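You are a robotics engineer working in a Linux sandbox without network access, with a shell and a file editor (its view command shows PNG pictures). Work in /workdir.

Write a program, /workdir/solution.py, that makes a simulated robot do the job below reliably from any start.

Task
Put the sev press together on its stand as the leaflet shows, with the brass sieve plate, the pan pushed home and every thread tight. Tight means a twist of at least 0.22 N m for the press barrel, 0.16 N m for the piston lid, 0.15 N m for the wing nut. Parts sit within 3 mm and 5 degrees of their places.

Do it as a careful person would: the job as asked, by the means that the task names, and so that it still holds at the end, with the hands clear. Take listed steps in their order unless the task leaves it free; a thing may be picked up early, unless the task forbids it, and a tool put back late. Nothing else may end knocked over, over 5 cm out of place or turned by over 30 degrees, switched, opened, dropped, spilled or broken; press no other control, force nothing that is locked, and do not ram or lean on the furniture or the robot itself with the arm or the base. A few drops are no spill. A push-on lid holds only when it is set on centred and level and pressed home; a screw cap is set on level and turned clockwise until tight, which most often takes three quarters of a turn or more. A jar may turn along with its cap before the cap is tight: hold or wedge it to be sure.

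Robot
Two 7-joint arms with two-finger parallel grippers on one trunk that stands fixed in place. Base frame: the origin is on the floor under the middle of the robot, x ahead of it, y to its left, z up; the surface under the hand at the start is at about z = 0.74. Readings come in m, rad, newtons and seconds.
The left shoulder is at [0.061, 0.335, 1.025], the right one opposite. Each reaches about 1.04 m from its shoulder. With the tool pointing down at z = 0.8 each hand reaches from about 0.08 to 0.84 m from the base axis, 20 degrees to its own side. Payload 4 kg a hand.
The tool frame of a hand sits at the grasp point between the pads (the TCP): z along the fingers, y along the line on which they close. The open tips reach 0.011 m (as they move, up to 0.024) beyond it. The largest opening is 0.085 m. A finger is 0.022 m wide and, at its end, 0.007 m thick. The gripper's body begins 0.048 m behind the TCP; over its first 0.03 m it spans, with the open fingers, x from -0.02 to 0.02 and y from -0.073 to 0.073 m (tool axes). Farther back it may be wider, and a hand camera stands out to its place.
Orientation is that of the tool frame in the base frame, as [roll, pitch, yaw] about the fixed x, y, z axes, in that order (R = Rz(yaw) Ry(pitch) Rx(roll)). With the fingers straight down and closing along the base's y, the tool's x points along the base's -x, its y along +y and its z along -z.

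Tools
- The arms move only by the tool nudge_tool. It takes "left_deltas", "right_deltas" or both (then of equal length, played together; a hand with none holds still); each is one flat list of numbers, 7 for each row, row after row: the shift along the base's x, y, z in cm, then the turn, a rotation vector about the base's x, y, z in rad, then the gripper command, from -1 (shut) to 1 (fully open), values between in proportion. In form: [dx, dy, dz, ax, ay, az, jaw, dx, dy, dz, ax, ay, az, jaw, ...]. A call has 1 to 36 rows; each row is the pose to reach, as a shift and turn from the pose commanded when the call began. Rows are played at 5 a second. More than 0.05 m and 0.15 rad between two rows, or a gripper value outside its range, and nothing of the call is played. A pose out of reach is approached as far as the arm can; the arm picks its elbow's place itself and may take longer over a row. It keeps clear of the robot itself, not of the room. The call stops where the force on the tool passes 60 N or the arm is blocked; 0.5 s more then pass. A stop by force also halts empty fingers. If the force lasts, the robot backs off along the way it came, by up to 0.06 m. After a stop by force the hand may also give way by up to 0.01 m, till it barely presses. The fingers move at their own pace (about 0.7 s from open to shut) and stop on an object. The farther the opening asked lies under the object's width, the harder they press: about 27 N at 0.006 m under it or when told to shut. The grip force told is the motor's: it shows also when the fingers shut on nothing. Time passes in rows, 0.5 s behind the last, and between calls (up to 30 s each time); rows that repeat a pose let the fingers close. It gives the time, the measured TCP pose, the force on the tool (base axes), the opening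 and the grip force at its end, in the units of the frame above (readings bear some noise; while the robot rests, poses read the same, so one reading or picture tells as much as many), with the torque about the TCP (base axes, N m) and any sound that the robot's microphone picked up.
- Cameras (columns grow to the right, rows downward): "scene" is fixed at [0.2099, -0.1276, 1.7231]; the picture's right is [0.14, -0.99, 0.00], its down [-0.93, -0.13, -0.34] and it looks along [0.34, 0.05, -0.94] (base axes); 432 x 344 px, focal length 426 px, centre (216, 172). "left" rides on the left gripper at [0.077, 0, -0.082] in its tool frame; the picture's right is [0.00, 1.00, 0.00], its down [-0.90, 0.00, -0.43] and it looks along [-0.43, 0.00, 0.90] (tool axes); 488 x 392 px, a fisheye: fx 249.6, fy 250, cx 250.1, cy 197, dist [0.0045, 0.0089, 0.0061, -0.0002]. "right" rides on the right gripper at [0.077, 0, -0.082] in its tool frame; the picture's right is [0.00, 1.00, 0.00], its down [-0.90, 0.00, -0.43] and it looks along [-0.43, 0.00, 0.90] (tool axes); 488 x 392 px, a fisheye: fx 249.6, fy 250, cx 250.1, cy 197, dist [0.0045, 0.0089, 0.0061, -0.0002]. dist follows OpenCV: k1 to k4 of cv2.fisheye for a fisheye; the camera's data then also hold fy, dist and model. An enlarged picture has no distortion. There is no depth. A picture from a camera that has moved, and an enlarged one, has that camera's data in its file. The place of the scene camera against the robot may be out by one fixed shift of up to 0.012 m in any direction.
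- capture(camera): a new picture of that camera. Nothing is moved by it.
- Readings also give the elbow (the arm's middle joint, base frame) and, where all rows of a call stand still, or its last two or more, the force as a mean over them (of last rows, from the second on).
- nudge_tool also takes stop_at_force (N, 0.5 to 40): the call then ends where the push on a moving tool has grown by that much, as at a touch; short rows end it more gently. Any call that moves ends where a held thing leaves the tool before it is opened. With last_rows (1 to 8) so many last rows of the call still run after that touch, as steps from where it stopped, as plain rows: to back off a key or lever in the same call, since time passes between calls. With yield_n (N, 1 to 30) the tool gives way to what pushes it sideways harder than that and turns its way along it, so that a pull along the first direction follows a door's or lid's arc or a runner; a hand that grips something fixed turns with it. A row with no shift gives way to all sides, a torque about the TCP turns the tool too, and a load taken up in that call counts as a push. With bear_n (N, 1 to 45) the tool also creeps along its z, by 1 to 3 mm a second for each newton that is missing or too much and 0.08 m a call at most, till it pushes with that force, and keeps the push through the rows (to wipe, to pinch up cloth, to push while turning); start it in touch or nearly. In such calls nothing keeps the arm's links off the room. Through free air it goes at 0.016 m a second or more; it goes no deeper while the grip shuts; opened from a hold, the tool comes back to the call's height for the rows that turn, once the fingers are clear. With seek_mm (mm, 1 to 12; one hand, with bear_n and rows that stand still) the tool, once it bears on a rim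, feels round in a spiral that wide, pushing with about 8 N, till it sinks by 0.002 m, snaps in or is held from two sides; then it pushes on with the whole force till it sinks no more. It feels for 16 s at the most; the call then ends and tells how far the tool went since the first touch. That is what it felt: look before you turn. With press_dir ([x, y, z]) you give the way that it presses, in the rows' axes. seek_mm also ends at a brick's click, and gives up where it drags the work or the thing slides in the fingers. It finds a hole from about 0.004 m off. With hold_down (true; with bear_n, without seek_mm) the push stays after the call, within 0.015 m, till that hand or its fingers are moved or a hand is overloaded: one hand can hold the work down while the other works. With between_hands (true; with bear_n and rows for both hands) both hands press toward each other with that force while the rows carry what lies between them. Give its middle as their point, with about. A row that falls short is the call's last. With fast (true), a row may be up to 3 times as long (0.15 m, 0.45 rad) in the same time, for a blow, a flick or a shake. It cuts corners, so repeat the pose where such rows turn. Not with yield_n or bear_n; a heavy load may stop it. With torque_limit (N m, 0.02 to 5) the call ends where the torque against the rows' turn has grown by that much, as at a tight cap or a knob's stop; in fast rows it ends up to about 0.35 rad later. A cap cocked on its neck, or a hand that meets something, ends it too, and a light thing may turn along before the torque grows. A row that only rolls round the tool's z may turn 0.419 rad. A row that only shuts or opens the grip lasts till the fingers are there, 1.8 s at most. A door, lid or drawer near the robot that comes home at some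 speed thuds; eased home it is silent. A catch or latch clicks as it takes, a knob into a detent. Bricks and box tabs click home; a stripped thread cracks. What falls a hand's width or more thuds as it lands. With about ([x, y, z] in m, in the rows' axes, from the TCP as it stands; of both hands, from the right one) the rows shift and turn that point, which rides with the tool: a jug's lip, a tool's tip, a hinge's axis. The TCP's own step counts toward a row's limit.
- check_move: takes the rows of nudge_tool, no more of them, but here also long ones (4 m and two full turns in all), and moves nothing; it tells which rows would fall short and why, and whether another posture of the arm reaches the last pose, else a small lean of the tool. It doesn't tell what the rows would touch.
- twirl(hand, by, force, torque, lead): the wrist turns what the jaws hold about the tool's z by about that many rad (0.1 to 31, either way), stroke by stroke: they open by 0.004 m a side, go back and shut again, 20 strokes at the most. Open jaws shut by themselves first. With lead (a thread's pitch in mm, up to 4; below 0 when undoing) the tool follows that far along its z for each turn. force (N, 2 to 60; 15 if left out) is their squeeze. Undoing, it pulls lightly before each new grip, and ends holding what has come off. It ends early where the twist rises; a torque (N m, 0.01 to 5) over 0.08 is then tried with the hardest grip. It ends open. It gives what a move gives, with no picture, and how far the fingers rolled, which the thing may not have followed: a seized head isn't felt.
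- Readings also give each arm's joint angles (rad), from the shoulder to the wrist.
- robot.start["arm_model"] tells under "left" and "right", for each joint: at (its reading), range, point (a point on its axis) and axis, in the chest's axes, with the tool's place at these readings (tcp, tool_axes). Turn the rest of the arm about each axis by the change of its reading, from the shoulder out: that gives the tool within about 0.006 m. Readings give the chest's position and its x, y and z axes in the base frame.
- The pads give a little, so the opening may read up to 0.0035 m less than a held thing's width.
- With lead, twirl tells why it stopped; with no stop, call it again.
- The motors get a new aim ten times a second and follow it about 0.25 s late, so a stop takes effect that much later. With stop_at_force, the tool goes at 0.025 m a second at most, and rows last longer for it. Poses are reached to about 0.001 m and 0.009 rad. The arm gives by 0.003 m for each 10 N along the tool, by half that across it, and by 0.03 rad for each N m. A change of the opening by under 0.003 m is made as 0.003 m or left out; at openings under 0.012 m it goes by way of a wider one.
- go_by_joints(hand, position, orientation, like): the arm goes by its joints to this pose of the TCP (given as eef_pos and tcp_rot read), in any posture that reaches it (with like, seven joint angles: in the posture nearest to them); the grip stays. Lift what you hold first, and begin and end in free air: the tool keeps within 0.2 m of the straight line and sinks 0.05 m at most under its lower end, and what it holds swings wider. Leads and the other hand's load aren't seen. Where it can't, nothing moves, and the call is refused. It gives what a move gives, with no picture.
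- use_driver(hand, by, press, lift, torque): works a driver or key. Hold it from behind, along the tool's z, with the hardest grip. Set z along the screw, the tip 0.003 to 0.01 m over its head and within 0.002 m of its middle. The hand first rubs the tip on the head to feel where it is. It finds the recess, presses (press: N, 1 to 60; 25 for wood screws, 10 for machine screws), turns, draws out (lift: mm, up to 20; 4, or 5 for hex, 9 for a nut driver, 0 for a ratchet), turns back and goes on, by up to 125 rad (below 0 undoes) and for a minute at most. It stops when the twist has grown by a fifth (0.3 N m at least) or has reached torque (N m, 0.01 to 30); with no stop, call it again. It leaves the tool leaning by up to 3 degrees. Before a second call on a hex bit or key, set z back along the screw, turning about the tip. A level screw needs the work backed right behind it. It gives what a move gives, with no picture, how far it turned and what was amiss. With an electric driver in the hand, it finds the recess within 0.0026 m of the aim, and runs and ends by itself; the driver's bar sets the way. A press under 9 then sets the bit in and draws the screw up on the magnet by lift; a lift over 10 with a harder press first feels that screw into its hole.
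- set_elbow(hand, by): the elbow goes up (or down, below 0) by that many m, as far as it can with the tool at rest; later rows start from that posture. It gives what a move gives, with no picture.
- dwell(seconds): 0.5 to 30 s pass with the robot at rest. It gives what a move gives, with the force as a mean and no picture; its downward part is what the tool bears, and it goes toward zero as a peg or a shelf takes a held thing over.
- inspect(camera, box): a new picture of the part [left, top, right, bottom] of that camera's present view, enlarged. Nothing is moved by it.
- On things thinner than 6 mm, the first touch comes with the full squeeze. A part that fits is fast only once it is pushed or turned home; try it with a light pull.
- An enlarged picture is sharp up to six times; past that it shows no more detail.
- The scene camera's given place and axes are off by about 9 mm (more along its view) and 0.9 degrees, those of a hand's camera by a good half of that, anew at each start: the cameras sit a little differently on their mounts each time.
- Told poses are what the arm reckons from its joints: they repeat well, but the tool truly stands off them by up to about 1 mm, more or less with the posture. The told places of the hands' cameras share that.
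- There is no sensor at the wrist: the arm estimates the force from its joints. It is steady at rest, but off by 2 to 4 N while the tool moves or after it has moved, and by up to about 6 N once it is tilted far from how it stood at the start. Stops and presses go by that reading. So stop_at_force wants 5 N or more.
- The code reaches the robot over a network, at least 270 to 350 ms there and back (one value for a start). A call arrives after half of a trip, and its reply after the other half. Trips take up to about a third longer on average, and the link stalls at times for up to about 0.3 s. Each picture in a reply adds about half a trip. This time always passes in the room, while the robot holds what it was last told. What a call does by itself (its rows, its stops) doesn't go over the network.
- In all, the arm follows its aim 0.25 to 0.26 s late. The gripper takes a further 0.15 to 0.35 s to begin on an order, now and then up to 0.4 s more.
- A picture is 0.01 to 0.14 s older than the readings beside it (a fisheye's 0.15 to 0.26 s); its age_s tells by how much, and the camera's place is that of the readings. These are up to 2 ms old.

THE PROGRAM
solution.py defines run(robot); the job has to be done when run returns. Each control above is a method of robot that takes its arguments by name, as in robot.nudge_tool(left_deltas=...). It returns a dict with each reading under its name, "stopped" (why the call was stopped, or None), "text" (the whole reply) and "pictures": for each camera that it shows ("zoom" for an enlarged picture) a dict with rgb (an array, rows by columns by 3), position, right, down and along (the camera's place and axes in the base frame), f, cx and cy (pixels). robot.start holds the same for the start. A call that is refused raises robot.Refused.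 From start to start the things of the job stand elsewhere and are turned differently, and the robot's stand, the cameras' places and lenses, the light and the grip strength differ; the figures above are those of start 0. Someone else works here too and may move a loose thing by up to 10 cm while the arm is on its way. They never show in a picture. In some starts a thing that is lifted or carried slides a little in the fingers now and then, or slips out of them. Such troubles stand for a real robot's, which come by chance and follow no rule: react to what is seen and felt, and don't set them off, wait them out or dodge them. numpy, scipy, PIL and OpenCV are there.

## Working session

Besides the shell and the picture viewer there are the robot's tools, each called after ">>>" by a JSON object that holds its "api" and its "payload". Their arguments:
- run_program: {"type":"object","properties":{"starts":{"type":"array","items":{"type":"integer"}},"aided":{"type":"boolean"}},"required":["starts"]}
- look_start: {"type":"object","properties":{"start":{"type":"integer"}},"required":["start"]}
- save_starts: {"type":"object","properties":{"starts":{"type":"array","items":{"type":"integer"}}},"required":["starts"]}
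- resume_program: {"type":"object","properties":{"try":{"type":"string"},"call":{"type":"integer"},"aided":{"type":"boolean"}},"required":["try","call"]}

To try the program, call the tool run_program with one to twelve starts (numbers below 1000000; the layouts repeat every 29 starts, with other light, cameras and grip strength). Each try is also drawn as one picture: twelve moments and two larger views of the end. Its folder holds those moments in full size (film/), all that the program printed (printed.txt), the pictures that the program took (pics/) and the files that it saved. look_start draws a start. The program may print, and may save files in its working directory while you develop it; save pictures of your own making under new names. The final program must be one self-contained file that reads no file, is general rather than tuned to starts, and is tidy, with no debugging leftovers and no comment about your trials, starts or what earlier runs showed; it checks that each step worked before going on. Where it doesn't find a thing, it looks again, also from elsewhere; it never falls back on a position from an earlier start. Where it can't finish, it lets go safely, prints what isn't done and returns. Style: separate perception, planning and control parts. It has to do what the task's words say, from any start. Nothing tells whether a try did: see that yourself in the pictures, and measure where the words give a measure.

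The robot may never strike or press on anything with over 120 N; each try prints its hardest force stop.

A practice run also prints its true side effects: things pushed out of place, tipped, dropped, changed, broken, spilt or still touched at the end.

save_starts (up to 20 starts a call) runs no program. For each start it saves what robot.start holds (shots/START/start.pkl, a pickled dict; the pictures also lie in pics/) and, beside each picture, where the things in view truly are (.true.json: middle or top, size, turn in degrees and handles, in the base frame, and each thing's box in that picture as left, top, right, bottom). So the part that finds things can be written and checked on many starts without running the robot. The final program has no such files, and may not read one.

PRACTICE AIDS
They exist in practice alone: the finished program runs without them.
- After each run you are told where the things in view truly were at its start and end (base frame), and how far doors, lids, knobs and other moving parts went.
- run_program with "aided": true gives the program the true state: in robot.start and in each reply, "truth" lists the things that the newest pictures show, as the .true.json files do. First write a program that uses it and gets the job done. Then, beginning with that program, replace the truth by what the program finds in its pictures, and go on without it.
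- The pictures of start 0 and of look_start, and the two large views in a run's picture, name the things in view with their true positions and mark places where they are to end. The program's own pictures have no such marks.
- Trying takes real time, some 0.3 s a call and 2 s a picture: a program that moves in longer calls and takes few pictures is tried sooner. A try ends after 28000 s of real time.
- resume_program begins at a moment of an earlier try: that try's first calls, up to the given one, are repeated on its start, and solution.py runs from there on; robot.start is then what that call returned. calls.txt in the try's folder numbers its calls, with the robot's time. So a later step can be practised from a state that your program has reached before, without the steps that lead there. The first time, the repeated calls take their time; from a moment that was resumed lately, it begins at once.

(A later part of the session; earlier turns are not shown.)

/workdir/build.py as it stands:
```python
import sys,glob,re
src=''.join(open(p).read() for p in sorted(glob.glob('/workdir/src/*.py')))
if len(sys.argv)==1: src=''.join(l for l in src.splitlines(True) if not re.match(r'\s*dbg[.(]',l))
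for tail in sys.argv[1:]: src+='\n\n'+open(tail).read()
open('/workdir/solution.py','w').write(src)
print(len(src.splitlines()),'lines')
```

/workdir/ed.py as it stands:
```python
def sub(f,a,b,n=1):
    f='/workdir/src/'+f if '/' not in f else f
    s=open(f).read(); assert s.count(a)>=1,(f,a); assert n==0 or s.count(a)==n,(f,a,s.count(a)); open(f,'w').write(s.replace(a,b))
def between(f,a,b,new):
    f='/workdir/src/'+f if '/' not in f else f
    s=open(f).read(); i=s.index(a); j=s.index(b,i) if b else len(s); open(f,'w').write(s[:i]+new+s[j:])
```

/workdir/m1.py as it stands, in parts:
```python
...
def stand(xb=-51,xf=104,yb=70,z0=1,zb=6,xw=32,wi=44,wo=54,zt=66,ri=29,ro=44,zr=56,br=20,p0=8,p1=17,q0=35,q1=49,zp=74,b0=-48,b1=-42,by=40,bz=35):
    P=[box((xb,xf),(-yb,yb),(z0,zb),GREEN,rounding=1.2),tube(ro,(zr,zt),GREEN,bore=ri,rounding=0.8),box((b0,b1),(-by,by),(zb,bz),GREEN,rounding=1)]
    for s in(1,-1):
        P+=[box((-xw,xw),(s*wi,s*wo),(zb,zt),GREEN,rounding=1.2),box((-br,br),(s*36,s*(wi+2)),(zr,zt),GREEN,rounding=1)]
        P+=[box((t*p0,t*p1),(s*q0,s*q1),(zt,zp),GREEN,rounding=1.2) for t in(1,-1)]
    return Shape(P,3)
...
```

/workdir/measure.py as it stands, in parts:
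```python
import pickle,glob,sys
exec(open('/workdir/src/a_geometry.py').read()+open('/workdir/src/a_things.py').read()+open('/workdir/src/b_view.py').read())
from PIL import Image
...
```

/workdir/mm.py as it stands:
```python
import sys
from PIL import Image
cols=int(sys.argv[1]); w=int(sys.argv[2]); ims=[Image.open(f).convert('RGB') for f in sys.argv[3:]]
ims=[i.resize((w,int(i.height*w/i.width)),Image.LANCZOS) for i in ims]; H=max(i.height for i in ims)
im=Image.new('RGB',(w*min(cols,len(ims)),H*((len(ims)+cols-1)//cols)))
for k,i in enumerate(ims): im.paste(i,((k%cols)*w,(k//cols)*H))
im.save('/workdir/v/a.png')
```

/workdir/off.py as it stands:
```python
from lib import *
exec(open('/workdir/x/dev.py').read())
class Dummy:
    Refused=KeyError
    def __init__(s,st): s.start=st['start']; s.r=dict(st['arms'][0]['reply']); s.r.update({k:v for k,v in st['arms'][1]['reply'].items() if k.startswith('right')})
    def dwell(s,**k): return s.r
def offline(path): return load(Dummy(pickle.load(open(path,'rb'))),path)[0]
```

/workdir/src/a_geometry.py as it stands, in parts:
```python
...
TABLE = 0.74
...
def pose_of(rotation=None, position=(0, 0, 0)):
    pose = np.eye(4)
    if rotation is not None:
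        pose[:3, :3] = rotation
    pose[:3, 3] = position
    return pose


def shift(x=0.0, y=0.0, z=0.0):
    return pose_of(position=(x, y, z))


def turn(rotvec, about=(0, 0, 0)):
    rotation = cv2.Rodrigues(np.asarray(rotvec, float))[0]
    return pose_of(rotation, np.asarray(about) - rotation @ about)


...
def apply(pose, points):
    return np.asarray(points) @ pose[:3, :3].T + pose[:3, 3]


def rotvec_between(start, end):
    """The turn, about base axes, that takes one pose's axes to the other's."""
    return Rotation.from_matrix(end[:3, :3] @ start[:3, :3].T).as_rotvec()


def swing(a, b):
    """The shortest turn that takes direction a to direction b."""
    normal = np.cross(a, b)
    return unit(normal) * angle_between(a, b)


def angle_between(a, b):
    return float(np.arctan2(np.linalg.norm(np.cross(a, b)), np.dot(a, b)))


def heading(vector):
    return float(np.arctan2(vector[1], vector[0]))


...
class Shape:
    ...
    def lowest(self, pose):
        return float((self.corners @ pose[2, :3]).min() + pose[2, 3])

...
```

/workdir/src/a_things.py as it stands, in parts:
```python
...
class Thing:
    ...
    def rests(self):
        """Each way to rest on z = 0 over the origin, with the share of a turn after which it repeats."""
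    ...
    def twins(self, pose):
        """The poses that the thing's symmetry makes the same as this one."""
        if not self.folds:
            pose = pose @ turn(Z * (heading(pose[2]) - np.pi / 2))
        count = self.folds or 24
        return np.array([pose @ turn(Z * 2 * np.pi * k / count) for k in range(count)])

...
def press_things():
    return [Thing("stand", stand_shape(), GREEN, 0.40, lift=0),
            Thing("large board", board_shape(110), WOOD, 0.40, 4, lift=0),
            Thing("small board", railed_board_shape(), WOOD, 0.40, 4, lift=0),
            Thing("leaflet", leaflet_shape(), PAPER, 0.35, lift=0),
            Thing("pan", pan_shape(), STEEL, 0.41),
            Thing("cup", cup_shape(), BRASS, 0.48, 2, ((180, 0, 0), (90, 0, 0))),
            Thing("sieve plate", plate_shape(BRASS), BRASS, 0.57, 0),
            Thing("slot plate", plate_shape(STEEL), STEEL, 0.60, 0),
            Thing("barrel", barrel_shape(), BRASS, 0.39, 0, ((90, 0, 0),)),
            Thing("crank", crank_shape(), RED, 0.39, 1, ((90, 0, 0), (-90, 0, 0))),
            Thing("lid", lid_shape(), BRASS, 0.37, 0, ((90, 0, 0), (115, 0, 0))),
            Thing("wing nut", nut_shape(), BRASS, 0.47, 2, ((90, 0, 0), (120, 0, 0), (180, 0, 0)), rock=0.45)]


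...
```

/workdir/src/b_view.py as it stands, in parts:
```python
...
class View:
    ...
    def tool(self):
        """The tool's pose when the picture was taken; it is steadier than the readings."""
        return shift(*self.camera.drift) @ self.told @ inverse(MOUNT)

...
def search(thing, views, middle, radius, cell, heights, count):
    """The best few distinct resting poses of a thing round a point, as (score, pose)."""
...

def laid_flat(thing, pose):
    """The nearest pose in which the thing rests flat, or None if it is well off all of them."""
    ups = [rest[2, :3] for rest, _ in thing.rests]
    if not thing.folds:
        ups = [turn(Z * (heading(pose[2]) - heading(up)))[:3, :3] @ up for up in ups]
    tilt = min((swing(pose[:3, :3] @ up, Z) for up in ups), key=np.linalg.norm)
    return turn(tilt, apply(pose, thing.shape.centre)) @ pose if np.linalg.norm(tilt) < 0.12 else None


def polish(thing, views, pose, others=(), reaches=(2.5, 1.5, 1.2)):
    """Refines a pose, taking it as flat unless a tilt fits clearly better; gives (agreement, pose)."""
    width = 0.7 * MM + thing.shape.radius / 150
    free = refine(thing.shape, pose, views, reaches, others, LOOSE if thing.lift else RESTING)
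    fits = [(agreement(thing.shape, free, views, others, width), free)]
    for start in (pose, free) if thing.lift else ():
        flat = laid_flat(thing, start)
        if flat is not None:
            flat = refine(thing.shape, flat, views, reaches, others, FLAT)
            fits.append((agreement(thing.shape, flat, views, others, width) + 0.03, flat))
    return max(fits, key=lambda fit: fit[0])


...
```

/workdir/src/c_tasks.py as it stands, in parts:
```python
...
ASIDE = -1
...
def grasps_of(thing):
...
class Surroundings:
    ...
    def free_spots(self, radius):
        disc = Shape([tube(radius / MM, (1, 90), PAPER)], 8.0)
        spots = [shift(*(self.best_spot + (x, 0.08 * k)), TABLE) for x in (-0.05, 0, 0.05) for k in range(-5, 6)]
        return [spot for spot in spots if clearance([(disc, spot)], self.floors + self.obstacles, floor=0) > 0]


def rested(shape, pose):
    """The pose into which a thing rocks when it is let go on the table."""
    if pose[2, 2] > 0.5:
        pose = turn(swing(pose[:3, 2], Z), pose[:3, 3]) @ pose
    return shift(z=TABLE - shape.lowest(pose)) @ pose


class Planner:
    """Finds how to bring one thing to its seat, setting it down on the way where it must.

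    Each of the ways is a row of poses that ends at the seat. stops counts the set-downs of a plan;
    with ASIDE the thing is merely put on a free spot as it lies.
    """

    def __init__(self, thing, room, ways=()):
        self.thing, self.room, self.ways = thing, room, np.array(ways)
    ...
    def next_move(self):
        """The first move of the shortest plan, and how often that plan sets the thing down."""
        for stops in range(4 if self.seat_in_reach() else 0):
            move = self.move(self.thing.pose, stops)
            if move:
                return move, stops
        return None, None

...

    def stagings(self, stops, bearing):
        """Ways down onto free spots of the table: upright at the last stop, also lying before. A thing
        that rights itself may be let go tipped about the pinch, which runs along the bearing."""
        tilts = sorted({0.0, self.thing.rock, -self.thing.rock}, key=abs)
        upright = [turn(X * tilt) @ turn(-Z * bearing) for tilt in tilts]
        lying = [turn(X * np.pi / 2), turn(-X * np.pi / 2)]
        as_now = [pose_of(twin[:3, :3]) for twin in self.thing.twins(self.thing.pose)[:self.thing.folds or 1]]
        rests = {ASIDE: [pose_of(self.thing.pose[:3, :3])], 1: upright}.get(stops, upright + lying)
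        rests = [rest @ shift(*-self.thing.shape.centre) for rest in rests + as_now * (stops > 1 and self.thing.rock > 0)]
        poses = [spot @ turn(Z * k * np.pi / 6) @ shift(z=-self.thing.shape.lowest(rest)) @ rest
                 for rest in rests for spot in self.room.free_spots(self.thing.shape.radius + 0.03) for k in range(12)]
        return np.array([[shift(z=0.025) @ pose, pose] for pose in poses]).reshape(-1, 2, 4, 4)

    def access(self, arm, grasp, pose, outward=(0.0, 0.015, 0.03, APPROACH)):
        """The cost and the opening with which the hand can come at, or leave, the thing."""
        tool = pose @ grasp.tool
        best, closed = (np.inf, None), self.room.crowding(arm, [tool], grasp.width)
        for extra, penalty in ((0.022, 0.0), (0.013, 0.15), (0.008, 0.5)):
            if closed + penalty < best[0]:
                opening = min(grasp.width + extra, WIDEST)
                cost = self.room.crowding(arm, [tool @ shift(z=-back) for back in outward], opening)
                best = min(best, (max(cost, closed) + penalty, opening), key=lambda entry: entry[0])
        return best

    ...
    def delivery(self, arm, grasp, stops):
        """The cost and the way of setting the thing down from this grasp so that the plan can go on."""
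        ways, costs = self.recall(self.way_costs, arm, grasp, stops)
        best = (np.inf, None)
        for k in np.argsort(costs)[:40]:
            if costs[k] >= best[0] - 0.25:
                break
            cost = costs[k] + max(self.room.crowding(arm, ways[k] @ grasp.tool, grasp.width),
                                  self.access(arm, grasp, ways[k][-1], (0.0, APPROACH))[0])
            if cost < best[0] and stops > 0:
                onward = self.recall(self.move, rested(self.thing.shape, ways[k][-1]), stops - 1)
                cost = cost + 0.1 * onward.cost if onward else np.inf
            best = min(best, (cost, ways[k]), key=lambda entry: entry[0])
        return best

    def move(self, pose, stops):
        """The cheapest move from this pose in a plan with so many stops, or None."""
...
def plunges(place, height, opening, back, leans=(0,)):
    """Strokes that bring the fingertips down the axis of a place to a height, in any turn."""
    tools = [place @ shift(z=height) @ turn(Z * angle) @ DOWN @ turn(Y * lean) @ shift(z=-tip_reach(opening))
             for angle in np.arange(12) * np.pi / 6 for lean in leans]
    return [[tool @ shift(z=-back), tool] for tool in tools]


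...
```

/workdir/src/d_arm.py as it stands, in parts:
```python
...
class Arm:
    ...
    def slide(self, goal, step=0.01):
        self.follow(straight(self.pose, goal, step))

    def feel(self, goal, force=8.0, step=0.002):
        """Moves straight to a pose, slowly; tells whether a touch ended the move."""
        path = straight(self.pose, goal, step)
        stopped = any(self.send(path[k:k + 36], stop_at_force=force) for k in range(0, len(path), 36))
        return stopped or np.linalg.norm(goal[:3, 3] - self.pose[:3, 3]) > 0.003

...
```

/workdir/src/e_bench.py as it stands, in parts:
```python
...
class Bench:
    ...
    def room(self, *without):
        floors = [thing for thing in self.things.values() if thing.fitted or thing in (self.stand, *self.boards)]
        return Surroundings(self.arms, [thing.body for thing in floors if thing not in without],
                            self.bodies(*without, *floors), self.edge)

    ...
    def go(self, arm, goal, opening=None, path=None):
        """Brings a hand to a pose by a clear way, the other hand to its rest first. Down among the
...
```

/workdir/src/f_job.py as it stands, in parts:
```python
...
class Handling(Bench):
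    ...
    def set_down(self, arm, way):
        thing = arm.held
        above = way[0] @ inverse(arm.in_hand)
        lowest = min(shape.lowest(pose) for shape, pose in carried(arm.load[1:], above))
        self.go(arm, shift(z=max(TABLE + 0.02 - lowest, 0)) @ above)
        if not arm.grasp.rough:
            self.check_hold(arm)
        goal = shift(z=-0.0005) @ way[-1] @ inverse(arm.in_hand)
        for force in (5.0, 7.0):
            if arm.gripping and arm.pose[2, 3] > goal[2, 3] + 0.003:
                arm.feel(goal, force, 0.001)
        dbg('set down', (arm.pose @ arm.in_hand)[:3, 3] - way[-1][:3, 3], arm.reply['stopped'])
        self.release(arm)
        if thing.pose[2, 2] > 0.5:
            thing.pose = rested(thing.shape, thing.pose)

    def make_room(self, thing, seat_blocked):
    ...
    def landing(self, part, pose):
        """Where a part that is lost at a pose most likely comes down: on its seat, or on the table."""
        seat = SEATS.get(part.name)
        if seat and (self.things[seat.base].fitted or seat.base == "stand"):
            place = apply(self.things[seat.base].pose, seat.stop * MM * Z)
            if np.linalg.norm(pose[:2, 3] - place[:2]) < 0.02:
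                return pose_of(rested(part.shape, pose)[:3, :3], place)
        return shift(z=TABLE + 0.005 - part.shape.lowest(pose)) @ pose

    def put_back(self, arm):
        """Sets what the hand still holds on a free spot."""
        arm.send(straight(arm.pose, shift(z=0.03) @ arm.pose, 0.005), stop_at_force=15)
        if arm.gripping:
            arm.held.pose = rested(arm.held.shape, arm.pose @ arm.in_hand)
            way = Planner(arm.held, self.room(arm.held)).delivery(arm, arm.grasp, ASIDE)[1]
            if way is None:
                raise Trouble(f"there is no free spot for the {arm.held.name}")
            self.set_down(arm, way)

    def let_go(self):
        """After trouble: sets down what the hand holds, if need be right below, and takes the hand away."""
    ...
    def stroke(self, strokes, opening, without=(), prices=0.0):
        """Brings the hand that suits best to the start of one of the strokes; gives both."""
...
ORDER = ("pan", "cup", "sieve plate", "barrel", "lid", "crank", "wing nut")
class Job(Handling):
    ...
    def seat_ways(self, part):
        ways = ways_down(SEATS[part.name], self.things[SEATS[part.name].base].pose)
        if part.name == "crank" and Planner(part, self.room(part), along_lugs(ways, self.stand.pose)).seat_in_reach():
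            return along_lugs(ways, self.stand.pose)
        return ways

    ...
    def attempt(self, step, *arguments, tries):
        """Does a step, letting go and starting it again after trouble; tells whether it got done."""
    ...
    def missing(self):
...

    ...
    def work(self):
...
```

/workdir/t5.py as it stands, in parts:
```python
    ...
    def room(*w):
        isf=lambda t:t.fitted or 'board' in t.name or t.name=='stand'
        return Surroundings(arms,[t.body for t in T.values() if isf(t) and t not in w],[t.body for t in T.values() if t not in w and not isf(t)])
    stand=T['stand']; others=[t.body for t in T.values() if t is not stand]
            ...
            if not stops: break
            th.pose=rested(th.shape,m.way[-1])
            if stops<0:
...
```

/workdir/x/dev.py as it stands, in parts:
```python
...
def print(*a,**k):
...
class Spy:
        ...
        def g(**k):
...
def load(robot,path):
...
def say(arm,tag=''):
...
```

>>> {"api": "resume_program", "payload": {"try": "044_start23", "call": 257, "aided": true}}

```text
start 23: the program crashed; ended at 1541 s after 276 calls; force stops 0; side effects: none; picture: runs/045_start23/film.png
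truly, at the start (base frame, m): press stand middle [0.554, -0.017, 0.777], turned -96.0 degrees; catch pan middle [0.707, 0.273, 0.771], turned -116.0 degrees; lugged cup middle [0.596, 0.271, 0.762], turned -91.0 degrees; brass sieve plate middle [0.653, 0.171, 0.759], turned -91.0 degrees; crank middle [0.553, -0.353, 0.766], turned -135.0 degrees; press barrel middle [0.643, -0.097, 0.765], turned -30.0 degrees; piston lid middle [0.845, -0.2, 0.759], turned -114.0 degrees; wing nut middle [0.542, -0.178, 0.752], turned 9.0 degrees; barrel board middle [0.654, -0.239, 0.748], turned -91.0 degrees; cup and plate board middle [0.664, 0.231, 0.749], turned -91.0 degrees; steel slot plate middle [0.728, 0.17, 0.759], turned -91.0 degrees
truly, at the end (base frame, m): press stand middle [0.554, -0.017, 0.777], turned -96.0 degrees; catch pan middle [0.571, -0.019, 0.769], turned -96.0 degrees; lugged cup middle [0.581, -0.02, 0.808], turned -97.0 degrees; crank middle [0.586, -0.05, 0.941], turned -81.0 degrees; press barrel middle [0.581, -0.02, 0.844], turned 116.0 degrees; piston lid middle [0.581, -0.02, 0.904], turned 100.0 degrees; wing nut middle [0.581, -0.02, 0.944], turned 11.0 degrees; barrel board middle [0.654, -0.239, 0.748], turned -91.0 degrees; cup and plate board middle [0.664, 0.231, 0.749], turned -91.0 degrees
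shoved pos [607.3 -22.6 896.2] F [ 1.5  1.4 -0.9] T [-0.13 -0.22 -0.04] open 0.0 | stopped in row 27 (right hand): the force on the tool changed by as much as was asked; the commanded pose now lies on the row's line, as far along as the tool got
Putting the lid aside.
The press is assembled.
Traceback (most recent call last):
  File "solution.py", line 2556, in run
    shove(job,.045,.05,.024)
    ~~~~~^^^^^^^^^^^^^^^^^^^
  File "solution.py", line 2549, in shove
    arm,(ab,dn)=job.stroke(plunges(place,0,0,.03)[::6],0.0,[job.things['crank']]*0)
                ~~~~~~~~~~^^^^^^^^^^^^^^^^^^^^^^^^^^^^^^^^^^^^^^^^^^^^^^^^^^^^^^^^^
  File "solution.py", line 2092, in stroke
    raise Trouble("no hand can get there")
<run_path>.Trouble: no hand can get there
```

```bash
cd /workdir; grep -v "twirl\|creep\|wind \|neighbour" runs/045_start23/log.txt | cut -c1-130 | head -70
```

```text
>> shoved pos [607.3 -22.6 896.2] F [ 1.5  1.4 -0.9] T [-0.13 -0.22 -0.04] open 0.0 | stopped in row 27 (right hand): the force on
272 examine stand 0.57 at[553 -17 777] tilt0 yaw174 err[-1  0  0] T0,-96 d[-0.2  0.5 -0.2] 0.3deg
276 lean 0.36 0.0mm
276 == stock cpu 1 rss 138 clock 776.2
281 examine lid 0.39 at[ 846 -200  758] tilt115 yaw-84 err[ 1  0 -1] T114,-114 d[-0.  -0.7 -1.7] 0.0deg
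281 plan lid
285 examine lid 0.41 at[ 845 -199  759] tilt115 yaw-79 err[0 1 0] T114,-114 d[-0.4  0.8 -0.2] 0.0deg
>> Putting the lid aside.
291 hover lid 1.08 at[ 846 -199  759] tilt115 yaw-79 err[1 1 0] T114,-114 d[ 1.   0.2 -0.2] 0.1deg
293 grip 18.0mm 18.8mm [-0.9 -0.4  0.5]
302 set down [-0.4  0.6 47.4] stopped in row 5 (right hand): the force on the tool changed by as much as was asked; the 
308 examine lid 0.49 at[373  -7 780] tilt0 yaw5 err[-1  0  0] T0,106 d[  4.8  -7.8 -27.1] 115.1deg
312 examine lid 0.49 at[373  -7 779] tilt0 yaw17 err[-1  0 -1] T0,106 d[-0.1 -0.1 -0.6] 0.0deg
312 plan lid 0 left c0.3 lean 0>0 w59 o81
320 hover lid 1.03 at[374  -7 780] tilt0 yaw49 err[0 0 0] T0,106 d[ 0.8 -0.1 -0.1] 0.0deg
322 grip 58.0mm 59.4mm [-0.5  0.5  0.3]
325 in hand lid 1.16 at[523  21 948] tilt0 yaw49 err[0 0 0] T0,107 d[-0.1  0.1 -0.3] 0.3deg
327 base barrel 0.46 0.40 at[581 -19 844] tilt0 yaw-101 err[0 1 0] T0,123 d[ 0.3 -0.2  0.1] 0.1deg
329 descend 0.3mm [ 0.3  0.9 -1.7] stopped in row 29 (left hand): the force on the tool changed by as much as was asked; the 
331 == lid on cpu 29 rss 286 clock 909.8
335 examine lid 0.43 at[582 -20 910] tilt0 yaw40 err[ 1 -1  0] T0,106 d[ 0.6 -0.4  0.1] 0.3deg
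351 examine lid 0.37 at[581 -19 904] tilt0 yaw-80 err[0 0 0] T0,101 d[ 0.  -0.2  0.3] 0.1deg
351 misfit lid [ 0.2 -0.   0.3] 52.6mm
351 == lid cpu 31 rss 286 clock 1050.8
355 examine crank 0.40 at[ 553 -353  766] tilt12 yaw-135 err[0 0 0] T13,-135 d[-0.2 -0.2  0.2] 0.1deg
362 square at[581 -19 864] tilt0 yaw-79
362 plan crank 0 right c0.3 lean 12>0 w20 o42
369 hover crank 1.13 at[ 554 -353  766] tilt12 yaw-135 err[1 0 0] T13,-135 d[0.2 0.1 0.1] 0.1deg
371 grip 20.0mm 19.6mm [0.2 0.  0.3]
375 in hand crank 1.16 at[526 -85 991] tilt0 yaw-79 err[0 0 1] T1,-79 d[ 0.1 -0.3  0.3] 0.4deg
377 base lid 1.54 0.80 at[581 -20 904] tilt0 yaw-79 err[ 0 -1  0] T0,101 d[-0.4 -0.4  0.1] 0.0deg
380 descend 0.6mm [-1.3  1.6  1.8] stopped in row 4 (right hand): the force on the tool changed by as much as was asked; the 
382 == crank on cpu 36 rss 297 clock 1120.3
386 examine crank 0.48 at[587 -51 940] tilt5 yaw-79 err[0 0 1] T5,-79 d[-0.2 -1.2 -1.8] 4.6deg
386 == crank cpu 36 rss 297 clock 1126.7
390 examine wing nut 0.51 at[ 542 -178  752] tilt17 yaw9 err[1 0 0] T17,9 d[0.2 0.  0.1] 1.0deg
390 plan wing nut 0 left c0.5 lean 17>0 w36 o58
397 hover wing nut 1.36 at[ 542 -179  752] tilt17 yaw9 err[ 1 -1  0] T17,9 d[ 0.2 -0.7 -0.1] 0.0deg
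399 grip 35.6mm 35.6mm [-0.7 -0.1  0.1]
402 in hand wing nut 1.37 at[521  20 975] tilt1 yaw56 err[0 0 0] T1,56 d[-1.2  0.7 -0.8] 0.5deg
404 base lid 0.76 0.21 at[581 -19 904] tilt0 yaw-79 err[0 0 0] T0,101 d[ 0.3 -0.1 -0. ] 0.0deg
406 descend -0.5mm [ 0.  -0.3  0.7] stopped in row 18 (left hand): the force on the tool changed by as much as was asked; the 
408 == wing nut on cpu 42 rss 309 clock 1179.2
412 examine wing nut 0.46 at[581 -20 950] tilt0 yaw56 err[0 0 0] T0,56 d[-0.8 -0.2  0.8] 0.5deg
500 tighten [0.31, 0.29, 0.3, 0.36, 0.35, 0.69, 0.42, 0.55] 49.1mm
506 examine wing nut 0.39 at[581 -20 943] tilt0 yaw11 err[ 0  0 -1] T0,11 d[ 0.  -1.1 -0.2] 4.7deg
506 misfit wing nut [ 1.1 -0.2 -0.2] 76.8mm
506 == wing nut cpu 43 rss 309 clock 1482.7
513 examine stand 0.53 at[553 -17 777] tilt0 yaw174 err[-1  0  0] T0,-96 d[ 0.2 -0.6 -0.5] 0.1deg
519 lean 0.23 0.50
524 examine pan 0.35 at[571 -19 769] tilt0 yaw174 err[0 0 0] T0,-96 d[-0.   0.4  0.8] 0.1deg
524 misfit pan [ 0.1 -0.2  0.9] 41.2mm
528 examine crank 0.49 at[586 -50 941] tilt0 yaw-81 err[0 0 0] T0,-81 d[-1.7  1.2  2.1] 5.5deg
528 misfit crank [ 0.1 -0.3 -0. ] 0.11
532 examine wing nut 0.40 at[581 -20 944] tilt0 yaw11 err[0 0 0] T0,11 d[-0.3 -0.1  0.6] 0.2deg
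532 misfit wing nut [ 0.6 -0.4  0.5] 81.7mm
>> The press is assembled.
```

```bash
cd /workdir; cat > x/u1.py <<'E'
def shove(job,height,gap,by):
    st=job.stand.pose; d=st[:3,0]
    place=shift(*(apply(job.things['barrel'].pose,height*Z)-gap*d))@turn(Z*heading(d))
    arm,(ab,dn)=job.stroke(plunges(place,0,0,.03)[::6],0.0)
    arm.feel(dn); arm.feel(shift(*by*d)@dn,12.,.001); say(arm,'shoved'); arm.slide(dn); arm.slide(ab)
def run(robot):
    job,_=load(robot,'/workdir/runs/044_start23/338.pkl')
    job.let_go()
    job.attempt(job.review,tries=1)
    job.work()
    job.attempt(shove,job,.075,.055,.03,tries=1)
    job.attempt(job.check_all,tries=2); print([p.name for p in job.missing()])
    job.go(job.active,job.active.rest)
E
python build.py x/dev.py x/u1.py
```

```text
2558 lines
```

>>> {"api": "resume_program", "payload": {"try": "044_start23", "call": 338, "aided": true}}

```text
start 23: the program ran to its end; ended at 1847 s after 327 calls; force stops 0; side effects: none; picture: runs/046_start23/film.png
truly, at the start (base frame, m): press stand middle [0.554, -0.017, 0.777], turned -96.0 degrees; catch pan middle [0.707, 0.273, 0.771], turned -116.0 degrees; lugged cup middle [0.596, 0.271, 0.762], turned -91.0 degrees; brass sieve plate middle [0.653, 0.171, 0.759], turned -91.0 degrees; crank middle [0.553, -0.353, 0.766], turned -135.0 degrees; press barrel middle [0.643, -0.097, 0.765], turned -30.0 degrees; piston lid middle [0.845, -0.2, 0.759], turned -114.0 degrees; wing nut middle [0.542, -0.178, 0.752], turned 9.0 degrees; barrel board middle [0.654, -0.239, 0.748], turned -91.0 degrees; cup and plate board middle [0.664, 0.231, 0.749], turned -91.0 degrees; steel slot plate middle [0.728, 0.17, 0.759], turned -91.0 degrees
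truly, at the end (base frame, m): press stand middle [0.554, -0.017, 0.777], turned -96.0 degrees; catch pan middle [0.571, -0.019, 0.769], turned -96.0 degrees; lugged cup middle [0.581, -0.019, 0.808], turned -96.0 degrees; crank middle [0.572, -0.048, 0.941], turned -108.0 degrees; press barrel middle [0.581, -0.019, 0.844], turned 116.0 degrees; piston lid middle [0.581, -0.019, 0.904], turned -16.0 degrees; wing nut middle [0.581, -0.019, 0.944], turned -3.0 degrees; barrel board middle [0.654, -0.239, 0.748], turned -91.0 degrees; cup and plate board middle [0.664, 0.231, 0.749], turned -91.0 degrees
Setting the press upright.
Trouble: the wing nut is not to be seen in its place.
The press is assembled.
shoved pos [610.  -22.3 906.5] F [ 8.4  2.3 -0.4] T [-0.1  -0.32  0.02] open 0.0 | None
Setting the press upright.
[]
```

```bash
cd /workdir; grep " lean [0-9]\|MOVED\|>>\|misfit\|set down\|descend" runs/046_start23/log.txt | cut -c1-130
```

```text
345 set down [-0.6  0.1 26.9] stopped in row 5 (right hand): the force on the tool changed by as much as was asked; the 
346 MOVED piston lid [26. 15. -4.] yaw -11.00 -4.00 tilt 39 0
357 lean 0.24 12.00
>> Setting the press upright.
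363 MOVED press barrel [ 8.  2. -3.] yaw 123.00 122.00 tilt 11 0
369 lean 0.36 0.50
375 plan lid 0 right c0.2 lean 0>0 w59 o81
391 descend 0.6mm [-2.2  1.5  0.3] stopped in row 27 (right hand): the force on the tool changed by as much as was asked; the
412 misfit lid [-0.5 -0.5 -0.3] 86.5mm
424 plan crank 0 right c0.3 lean 12>0 w20 o42
441 descend 0.9mm [-2.7  1.6  2.1] stopped in row 7 (right hand): the force on the tool changed by as much as was asked; the 
453 plan wing nut 0 left c0.5 lean 17>0 w36 o58
469 descend -0.3mm [-0.9 -0.1  0.3] stopped in row 19 (left hand): the force on the tool changed by as much as was asked; the 
>> Trouble: the wing nut is not to be seen in its place.
580 lean 0.22 0.50
598 misfit wing nut [0.3 0.  0.4] 31.1mm
608 lean 0.21 0.50
612 misfit pan [-0.  -0.5  0.9] 49.9mm
616 misfit crank [-0.1 -0.1 -0.2] 69.5mm
620 misfit wing nut [ 0.3 -0.2  0.6] 20.8mm
>> The press is assembled.
625 MOVED crank [-18.   2.  -1.] yaw -109.00 -108.00 tilt 0 8
625 MOVED piston lid [-14.   1.   0.] yaw -17.00 -16.00 tilt 0 8
625 MOVED wing nut [-19.   2.  -1.] yaw -4.00 -3.00 tilt 0 8
>> shoved pos [610.  -22.3 906.5] F [ 8.4  2.3 -0.4] T [-0.1  -0.32  0.02] open 0.0 | None
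638 lean 0.23 7.50
>> Setting the press upright.
645 MOVED crank [17. -2.  1.] yaw -108.00 -108.00 tilt 8 1
645 MOVED piston lid [11. -1.  0.] yaw -16.00 -15.00 tilt 8 1
645 MOVED wing nut [17. -2.  1.] yaw -3.00 -3.00 tilt 8 1
651 lean 0.25 1.00
655 misfit pan [-0.7 -0.   1.3] 28.0mm
660 misfit crank [1.1 0.2 0.3] 61.5mm
664 misfit wing nut [ 0.9 -0.4  0.1] 48.4mm
>> []
```

```bash
cd /workdir; grep "examine wing nut\|tighten" runs/046_start23/log.txt | cut -c1-140; n=$(grep -B1 "not to be seen" runs/046_start23/log.txt | head -1 | cut -d' ' -f1); python mm.py 2 500 runs/046_start23/v${n}_examine*.jpg; grep -h -A1 "^[0-9]* tighten" runs/04[234]*/log.txt | grep examine | awk '{print $5,$NF}' | tr '\n' ';'
```

```text
453 examine wing nut 0.55 at[ 542 -178  752] tilt17 yaw9 err[1 0 0] T17,9 d[0.1 0.  0.2] 0.7deg
475 examine wing nut 0.48 at[581 -19 949] tilt0 yaw63 err[ 0  0 -1] T0,63 d[-0.6  0.1  0.6] 0.7deg
567 tighten [0.26, 0.37, 0.32, 0.34, 0.27, 0.43, 0.55, 0.47, 0.55, 0.53, 0.55, 0.6] 0.12
571 examine wing nut 0.27 at[580 -19 942] tilt0 yaw2 err[-1  0 -2] T0,2 d[-1.   0.3 -1. ] 6.4deg
584 examine wing nut 0.54 at[580 -19 943] tilt0 yaw2 err[-1  0 -1] T0,2 d[-0.6 -0.2  0.3] 6.2deg
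592 tighten [0.48, 0.59, 0.76] 18.5mm
598 examine wing nut 0.39 at[581 -19 943] tilt0 yaw-4 err[ 0  0 -1] T0,-4 d[ 0.3 -0.1  0.4] 6.5deg
620 examine wing nut 0.44 at[581 -19 944] tilt0 yaw-4 err[0 0 0] T0,-4 d[ 0.1 -0.2  0.4] 0.8deg
664 examine wing nut 0.54 at[581 -19 943] tilt0 yaw-3 err[ 0  0 -1] T0,-3 d[ 0.5 -0.4 -0.5] 1.9deg
0.54 2.8deg;0.49 2.5deg;0.53 1.1deg;0.47 2.1deg;0.56 3.1deg;0.61 2.8deg;0.49 7.5deg;0.45 2.9deg;0.52 7.3deg;0.40 4.1deg;0.47 6.8deg;0.57 1.7deg;0.56 2.1deg;0.44 3.2deg;0.45 2.7deg;0.55 2.0deg;0.40 3.6deg;0.57 8.7deg;0.51 2.3deg;
```

View /workdir/v/a.png

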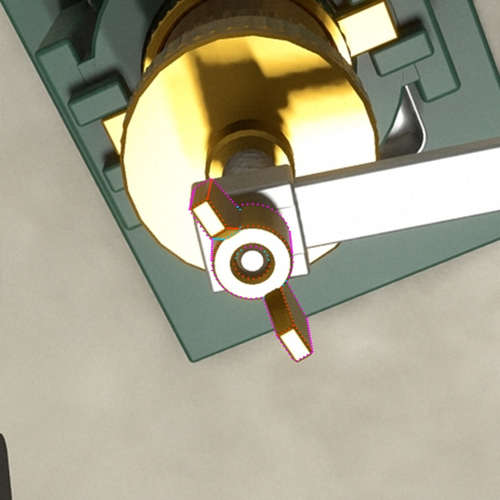

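```bash
cd /workdir; sed -i "s/if t not in w and not isf(t)\])/if t not in w and not isf(t)],T['small board'].pose[0,3]-.385)/" t5.py; python build.py x/dev.py; head -5 lib.py; timeout 550 python t5.py 17 2 20 21 25 19 | cut -c1-420
```

```text
2543 lines
import pickle,glob,sys,time
exec(''.join(open(p).read() for p in sorted(glob.glob('/workdir/src/*.py'))))
def dbg(*a,**k): pass
from PIL import Image
def overlay(view,items,sc=1.5,text=None):
17 shift [-26.   0.   0.] drag True slack 14 push True | pan: [0l c1.2 15>23 w3] | cup: [0l c0.2 0>0 w58] | plate: [0l c0.3 12>12 w49] | barrel: [2r c0.3 25>25 w50] [1r c0.5 35>55 w50] [0l c0.1 0>0 w50] | lid: [1r c0.7 38>55 w59] [0l c0.2 0>0 w59] | crank: [0r c1.6 15>15 w20] | nut: [1r c1.9 8>54 w35] [0r c0.5 15>15 w36]
2 shift [-18.   0.   0.] drag True slack 14 push True | pan: [0l c0.7 0>0 w3] | cup: [0l c0.2 0>0 w58] | plate: [0l c0.2 0>0 w49] | barrel: [1r c0.5 35>55 w50] [0l c0.1 0>0 w50] | lid: [2r c0.5 29>25 w59] [1r c0.7 47>45 w59] [0l c0.3 0>0 w59] | crank: NONE seat1 [-1r c1.1 17>17 w12 4s] [1l c1.2 25>65 w17] [0r c1.2 15>15 w20] | nut: [1r c1.9 0>64 w35] [0r c0.5 15>15 w36]
20 shift [0. 0. 0.] slack 44 push True | pan: [0l c0.5 0>0 w3] | cup: [0l c0.2 0>0 w58] | plate: [0l c0.2 0>0 w49] | barrel: [2r c0.3 25>25 w50] [1r c0.4 45>45 w50] [0l c0.1 0>0 w50] | lid: [1r c0.6 45>45 w59] [0l c0.2 0>0 w59] | crank: [2l c1.3 12>0 w17] [1r c1.3 35>55 w17] [0l c0.6 0>0 w20] | nut: NONE seat1 [-1r c2.3 17>17 w20] NONE seat1 [-1r c1.3 0>0 w36 39s] NONE seat1 [-1r c1.3 0>0 w36 42s] NONE seat1 [-1r c1.
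21 shift [-43.  -6.   0.] drag True slack 5 push True | pan: NONE seat0 STUCK | cup: [0r c0.5 17>0 w58] | plate: [0l c0.3 12>12 w49] | barrel: [1r c1.3 29>65 w50] [0r c0.1 0>0 w50] | lid: [1r c0.7 47>45 w59] [0r c0.3 0>0 w59] | crank: [0r c0.6 15>15 w20] | nut: [2r c1.5 0>0 w35 7s] [1l c1.9 0>64 w35] [0l c0.5 15>15 w36]
25 shift [-43.   0.   0.] drag True slack 9 push True | pan: [0l c0.9 15>15 w3] | cup: [0l c0.4 15>15 w58] | plate: [0l c0.3 12>12 w49] | barrel: [1r c0.6 38>55 w50] [0r c0.1 0>0 w50] | lid: [1r c0.9 52>45 w59] [0r c0.3 0>0 w59] | crank: [0r c0.8 14>0 w20] | nut: [1r c1.9 0>64 w35] [0r c0.5 15>15 w36]
19 shift [-18.   0.   0.] drag True slack 14 push True | pan: [1l c0.2 0>0 w3] [0r c0.5 0>0 w3] | cup: [0r c0.2 0>0 w58] | plate: [0r c0.3 12>12 w49] | barrel: [1r c0.3 23>55 w50] [0r c0.1 0>0 w50] | lid: [1r c0.9 52>45 w59] [0r c0.2 0>0 w59] | crank: [0r c0.9 0>0 w20] | nut: NONE seat1 [-1r c1.8 17>17 w15] [1l c1.9 0>64 w35] [0r c0.5 15>15 w36]
```

```bash
cd /workdir; grep "plan wing\|examine wing nut\|aside" runs/044_start20/log.txt | cut -c1-120 | tail -16; cat > t19.py <<'E'
from off import *
import glob
job=offline(sys.argv[1]); nut=job.things['wing nut']; print(job.edge)
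for edge in (job.edge,):
  job.edge=edge; room=job.room(nut)
  print([tuple(s[:2,3].round(2)) for s in room.free_spots(nut.shape.radius+.03)][::3])
  for rest,_ in nut.rests[1:]:
    line=f'{edge:.2f} tilt {np.degrees(angle_between(rest[:3,2],Z)):.0f}:'
    for yaw in range(0,360,60):
        nut.pose=shift(*room.best_spot,TABLE)@turn(Z*np.radians(yaw))@rest
        t0=time.time(); pl=Planner(nut,room,job.seat_ways(nut)); m,stops=pl.next_move()
        line+=f' {stops}'+(f'{m.arm.side[0]}c{m.cost:.1f}' if m else '')+f'({time.time()-t0:.0f}s)'
    print(line,flush=True)
E
f=runs/044_start20/$(grep "== crank cpu" runs/044_start20/log.txt | cut -d' ' -f1).pkl; timeout 550 python t19.py $f
```

```text
522 examine wing nut 0.68 at[ 635 -243  747] tilt120 yaw-29 err[1 0 0] T120,-29 d[ 0.3 -0.2 -0.4] 0.0deg
522 plan wing nut
527 examine wing nut 0.72 at[ 634 -243  747] tilt120 yaw-29 err[0 0 0] T120,-29 d[-0.3  0.1 -0.6] 0.1deg
>> Putting the wing nut aside.
555 examine wing nut 0.59 at[ 634 -238  747] tilt90 yaw-28 err[1 0 0] T90,-28 d[-0.3  4.8 -0.3] 34.7deg
555 plan wing nut
559 examine wing nut 0.58 at[ 634 -238  747] tilt90 yaw-29 err[1 0 0] T90,-28 d[-0.4  0.1 -0.2] 0.3deg
>> Putting the wing nut aside.
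577 examine wing nut 0.55 at[409  80 747] tilt91 yaw-29 err[0 0 0] T90,-29 d[ 8.5 -1.1 -0.9] 28.8deg
581 examine wing nut 0.54 at[409  80 747] tilt89 yaw-30 err[0 0 0] T90,-29 d[ 0.1  0.  -0.4] 1.3deg
581 plan wing nut 1 left c2.5 lean 2>64 w35 o57
613 examine wing nut 0.51 at[ 453 -312  751] tilt0 yaw136 err[ 1 -1  1] T0,-43 d[0.3 4.9 0.2] 2.3deg
613 plan wing nut 0 right c0.6 lean 15>15 w36 o58
637 examine wing nut 0.56 at[630 115 949] tilt0 yaw95 err[ 1  1 -1] T0,95 d[-0.3  0.2  0.6] 1.1deg
735 examine wing nut 0.45 at[631 114 943] tilt0 yaw43 err[ 1  1 -1] T0,42 d[1.1 0.5 0.4] 2.7deg
758 examine wing nut 0.47 at[631 114 942] tilt0 yaw42 err[ 1  1 -2] T0,42 d[ 0.2 -0.4 -0.5] 0.8deg
0.3216157246211677
[(np.float64(0.42), np.float64(-0.4)), (np.float64(0.42), np.float64(-0.16)), (np.float64(0.42), np.float64(0.08)), (np.float64(0.42), np.float64(0.32)), (np.float64(0.47), np.float64(-0.32)), (np.float64(0.47), np.float64(-0.08)), (np.float64(0.47), np.float64(0.16)), (np.float64(0.47), np.float64(0.4)), (np.float64(0.52), np.float64(-0.24)), (np.float64(0.52), np.float64(0.24))]
0.32 tilt 90: 1lc1.8(1s) 1lc1.8(0s) 1lc1.9(1s) 1lc1.9(1s) 1rc1.9(0s) 1lc1.9(0s)
0.32 tilt 120: None(35s) None(31s) None(33s) None(36s) None(32s) None(33s)
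0.32 tilt 180: None(22s) None(23s) None(23s) None(23s) None(23s) None(23s)
```

```bash
cd /workdir; cat > t19.py <<'E'
from off import *
job=offline(sys.argv[1]); nut=job.things['wing nut']
lean=lambda p,m:np.degrees(angle_between((p@m.grasp.tool)[:3,2],-Z))
for edge in map(float,sys.argv[2:]):
  job.edge=edge; room=job.room(nut)
  for rest,_ in nut.rests[1:]:
    line=f'{edge:.2f} tilt {np.degrees(angle_between(rest[:3,2],Z)):.0f}:'
    for yaw in (0,):
        nut.pose=shift(*room.best_spot,TABLE)@turn(Z*np.radians(yaw))@rest
        t0=time.time(); pl=Planner(nut,room,job.seat_ways(nut)); m,stops=pl.next_move()
        while m and stops>=0:
            line+=f' [{stops}{m.arm.side[0]} c{m.cost:.1f} g{np.degrees(angle_between(m.grasp.tool[:3,2],-Z)):.0f} {lean(m.source,m):.0f}>{lean(m.way[0],m):.0f} to {m.way[-1][:2,3].round(2)} tilt{np.degrees(angle_between(m.way[-1][:3,2],Z)):.0f}]'
            stops-=1; m=stops>=0 and pl.move(rested(nut.shape,m.way[-1]),stops)
        line+=f'({time.time()-t0:.0f}s)'
    print(line,flush=True)
print(sorted({(round(np.degrees(angle_between(g.tool[:3,2],-Z))),g.grounded) for g in grasps_of(nut)}))
E
f=runs/044_start20/$(grep "== crank cpu" runs/044_start20/log.txt | cut -d' ' -f1).pkl; timeout 550 python t19.py $f 0.22 0.27
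```

```text
0.22 tilt 90: [1l c2.0 g90 0>64 to [ 0.45 -0.32] tilt26] [0r c0.6 g15 15>15 to [0.63 0.11] tilt0](1s)
0.22 tilt 120:(40s)
0.22 tilt 180:(24s)
0.27 tilt 90: [1l c1.9 g90 0>64 to [ 0.47 -0.  ] tilt26] [0l c0.2 g0 0>0 to [0.63 0.11] tilt0](1s)
0.27 tilt 120:(39s)
0.27 tilt 180:(24s)
[(0, False), (15, False), (45, False), (80, True), (90, True), (120, True), (135, False), (150, False), (180, False)]
```

```bash
cd /workdir; python - <<'E'
from ed import *
between('src/b_view.py','def laid_flat(','def polish(','''def laid_flat(thing, pose):
    """The pose turned about the thing's middle into the nearest way in which it rests flat."""
    if thing.folds:
        ups = [twin[2, :3] for rest, _ in thing.rests for twin in thing.twins(rest)]
    else:
        ups = [turn(Z * (heading(pose[2]) - heading(rest[2])))[:3, :3] @ rest[2, :3] for rest, _ in thing.rests]
    tilt = min((swing(pose[:3, :3] @ up, Z) for up in ups), key=np.linalg.norm)
    return turn(tilt, apply(pose, thing.shape.centre)) @ pose


''')
sub('src/b_view.py',"        if flat is not None:\n","        if np.linalg.norm(rotvec_between(start, flat)) < 0.12:\n")
between('src/c_tasks.py','def rested(','class Planner','''def rested(thing, pose):
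    """The pose into which a thing rocks when it is let go on the table."""
    pose = laid_flat(thing, pose)
    return shift(z=TABLE - thing.shape.lowest(pose)) @ pose


''')
between('src/c_tasks.py','    def stagings(','    def access(','''    def stagings(self, stops, bearing):
        """Ways down onto free spots of the table: upright at the last stop, also lying before. A thing
        that rocks may be let go tipped about the pinch, which runs along the bearing. It lies too
        low for a leaning hand, so it is let go a little above the table unless it is to stand."""
        thing = self.thing
        rests = [turn(X * tilt) @ turn(-Z * bearing) for tilt in sorted({0.0, thing.rock, -thing.rock}, key=abs)]
        if stops == ASIDE:
            rests = [pose_of(thing.pose[:3, :3])]
        elif stops > 1:
            tilts = np.radians((90, 145) if thing.rock else (90,))
            rests += [turn(X * side * tilt) for tilt in tilts for side in (1, -1)]
        spots, poses = self.room.free_spots(thing.shape.radius + 0.03), []
        for rest in rests:
            rest = rest @ shift(*-thing.shape.centre)
            rise = 0.0045 * (stops > 1 and thing.rock > 0 and rest[2, 2] < 0.5) - thing.shape.lowest(rest)
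            poses += [spot @ turn(Z * k * np.pi / 6) @ shift(z=rise) @ rest for spot in spots for k in range(12)]
        return np.array([[shift(z=0.025) @ pose, pose] for pose in poses]).reshape(-1, 2, 4, 4)

''')
sub('src/c_tasks.py','rested(self.thing.shape, ways','rested(self.thing, ways')
sub('src/f_job.py','''        if thing.pose[2, 2] > 0.5:
            thing.pose = rested(thing.shape, thing.pose)
''','''        thing.pose = rested(thing, thing.pose)
''')
sub('src/f_job.py','rested(part.shape, pose)','laid_flat(part, pose)')
sub('src/f_job.py','rested(arm.held.shape, arm','rested(arm.held, arm')
sub('src/a_things.py','BRASS, 0.39, 0, ((90, 0, 0),))','BRASS, 0.39, 0, ((90, 0, 0), (180, 0, 0)))')
E
sed -i 's/rested(th.shape/rested(th/' t5.py; grep -n "rested(\|laid_flat(" src/*.py | cut -c1-150
cat > t19.py <<'E'
from off import *
import re
d=sys.argv[1]; L=open(d+'/log.txt').read()
lean=lambda p,m:np.degrees(angle_between((p@m.grasp.tool)[:3,2],-Z))
for prev,name in zip(ORDER,ORDER[1:]):
  if len(sys.argv)>2 and name not in sys.argv[2:]: continue
  job=offline(d+'/'+re.search(rf'(\d+) == {prev} cpu',L)[1]+'.pkl'); th=job.things[name]; room=job.room(th)
  for rest,_ in th.rests[1:]:
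    line=f'{name} {job.edge:.2f} tilt {np.degrees(angle_between(rest[:3,2],Z)):.0f}:'
    for yaw in (0,100,200):
        th.pose=shift(*room.best_spot,TABLE)@turn(Z*np.radians(yaw))@rest
        t0=time.time(); pl=Planner(th,room,job.seat_ways(th)); m,stops=pl.next_move()
        if not m: line+=' NONE'
        while m and stops>0:
            line+=f' [{stops}{m.arm.side[0]} c{m.cost:.1f} {lean(m.source,m):.0f}>{lean(m.way[0],m):.0f} t{np.degrees(angle_between(m.way[-1][:3,2],Z)):.0f}]'
            stops-=1; m=pl.move(rested(th,m.way[-1]),stops)
        line+=f'({time.time()-t0:.0f}s)'
    print(line,flush=True)
E
(timeout 560 python t19.py runs/044_start20 > v/o1.txt &  timeout 560 python t19.py runs/044_start21 > v/o2.txt; wait); cat v/o1.txt v/o2.txt
```

```text
src/b_view.py:362:def laid_flat(thing, pose):
src/b_view.py:378:        flat = laid_flat(thing, start)
src/c_tasks.py:184:def rested(thing, pose):
src/c_tasks.py:186:    pose = laid_flat(thing, pose)
src/c_tasks.py:267:                onward = self.recall(self.move, rested(self.thing, ways[k][-1]), stops - 1)
src/f_job.py:89:        thing.pose = rested(thing, thing.pose)
src/f_job.py:128:                return pose_of(laid_flat(part, pose)[:3, :3], place)
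src/f_job.py:135:            arm.held.pose = rested(arm.held, arm.pose @ arm.in_hand)
cup 0.32 tilt 180: NONE(1s) NONE(1s) NONE(1s)
cup 0.32 tilt 90: NONE(0s) NONE(0s) NONE(0s)
barrel 0.32 tilt 90: [1r c0.3 45>45 t0](1s) [1l c0.4 35>55 t0](0s) [1r c0.6 47>45 t0](1s)
barrel 0.32 tilt 180: [2l c0.4 45>45 t90] [1r c0.6 47>45 t0](1s) [2l c0.4 45>45 t90] [1r c0.6 47>45 t0](1s) [2l c0.4 45>45 t90] [1r c0.6 47>45 t0](1s)
lid 0.32 tilt 90: [1r c0.6 45>45 t0](1s) [1l c0.8 35>55 t0](1s) [1r c0.6 55>35 t0](1s)
lid 0.32 tilt 115: [2r c0.2 0>25 t90] [1l c0.9 38>55 t0](2s) [2l c0.2 25>0 t90] [1r c0.6 45>45 t0](1s) [2l c0.2 0>25 t90] [1r c0.8 38>55 t0](2s)
crank 0.32 tilt 90: [1l c1.2 25>65 t0](1s) [2r c0.6 0>0 t90] [1l c1.3 35>55 t0](1s) [1r c1.3 35>55 t0](0s)
crank 0.32 tilt 90: [1r c1.1 25>65 t0](0s) [1l c1.5 25>65 t0](0s) [1l c1.1 25>65 t0](0s)
wing nut 0.32 tilt 90: [1l c1.8 0>64 t26](1s) [1l c1.8 0>64 t26](1s) [1r c1.9 0>64 t26](1s)
wing nut 0.32 tilt 120: [2r c1.1 0>30 t90] [1l c2.0 0>64 t26](1s) [2r c1.1 0>30 t90] [1l c1.8 0>64 t26](1s) [2l c1.1 0>30 t90] [1l c2.0 0>64 t26](1s)
wing nut 0.32 tilt 180: [3l c1.5 0>35 t145] [2l c1.1 0>30 t90] [1l c2.0 0>64 t26](10s) [3r c1.5 0>35 t145] [2r c1.1 0>30 t90] [1l c2.0 0>64 t26](10s) [3l c1.5 0>35 t145] [2l c1.1 0>30 t90] [1l c2.0 0>64 t26](11s)
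cup 0.32 tilt 180: NONE(1s) NONE(1s) NONE(1s)
cup 0.32 tilt 90: NONE(0s) NONE(0s) NONE(0s)
barrel 0.32 tilt 90: [1r c0.3 45>45 t0](1s) [1l c0.4 35>55 t0](0s) [1r c0.5 47>45 t0](1s)
barrel 0.32 tilt 180: [2r c0.4 45>45 t90] [1l c0.5 47>45 t0](2s) [2l c0.4 45>45 t90] [1r c0.5 47>45 t0](2s) [2r c0.4 45>45 t90] [1l c0.5 47>45 t0](2s)
lid 0.32 tilt 90: [1r c0.6 45>45 t0](1s) [1l c0.5 35>55 t0](0s) [1r c0.6 35>55 t0](1s)
lid 0.32 tilt 115: [2r c0.2 0>25 t90] [1l c0.7 38>55 t0](2s) [2r c0.2 25>0 t90] [1l c0.6 35>55 t0](1s) [2l c0.2 0>25 t90] [1r c0.7 38>55 t0](2s)
crank 0.32 tilt 90: [1l c1.0 25>65 t0](1s) [1l c1.0 25>65 t0](0s) [1r c1.0 25>65 t0](0s)
crank 0.32 tilt 90: [1r c1.1 25>65 t0](0s) [1l c1.4 25>65 t0](0s) [1r c1.1 25>65 t0](1s)
wing nut 0.32 tilt 90: [1l c1.9 0>64 t26](1s) [1r c1.9 0>64 t26](1s) [1r c1.9 0>64 t26](1s)
wing nut 0.32 tilt 120: [2r c1.1 0>30 t90] [1l c2.0 0>64 t26](1s) [2r c1.1 0>30 t90] [1l c1.8 0>64 t26](2s) [2l c1.1 0>30 t90] [1r c2.0 0>64 t26](1s)
wing nut 0.32 tilt 180: [3l c1.5 0>35 t145] [2l c1.1 0>30 t90] [1r c2.0 0>64 t26](11s) [3r c1.5 0>35 t145] [2r c1.1 0>30 t90] [1l c2.0 0>64 t26](11s) [3l c1.5 0>35 t145] [2l c1.1 0>30 t90] [1r c2.0 0>64 t26](11s)
```

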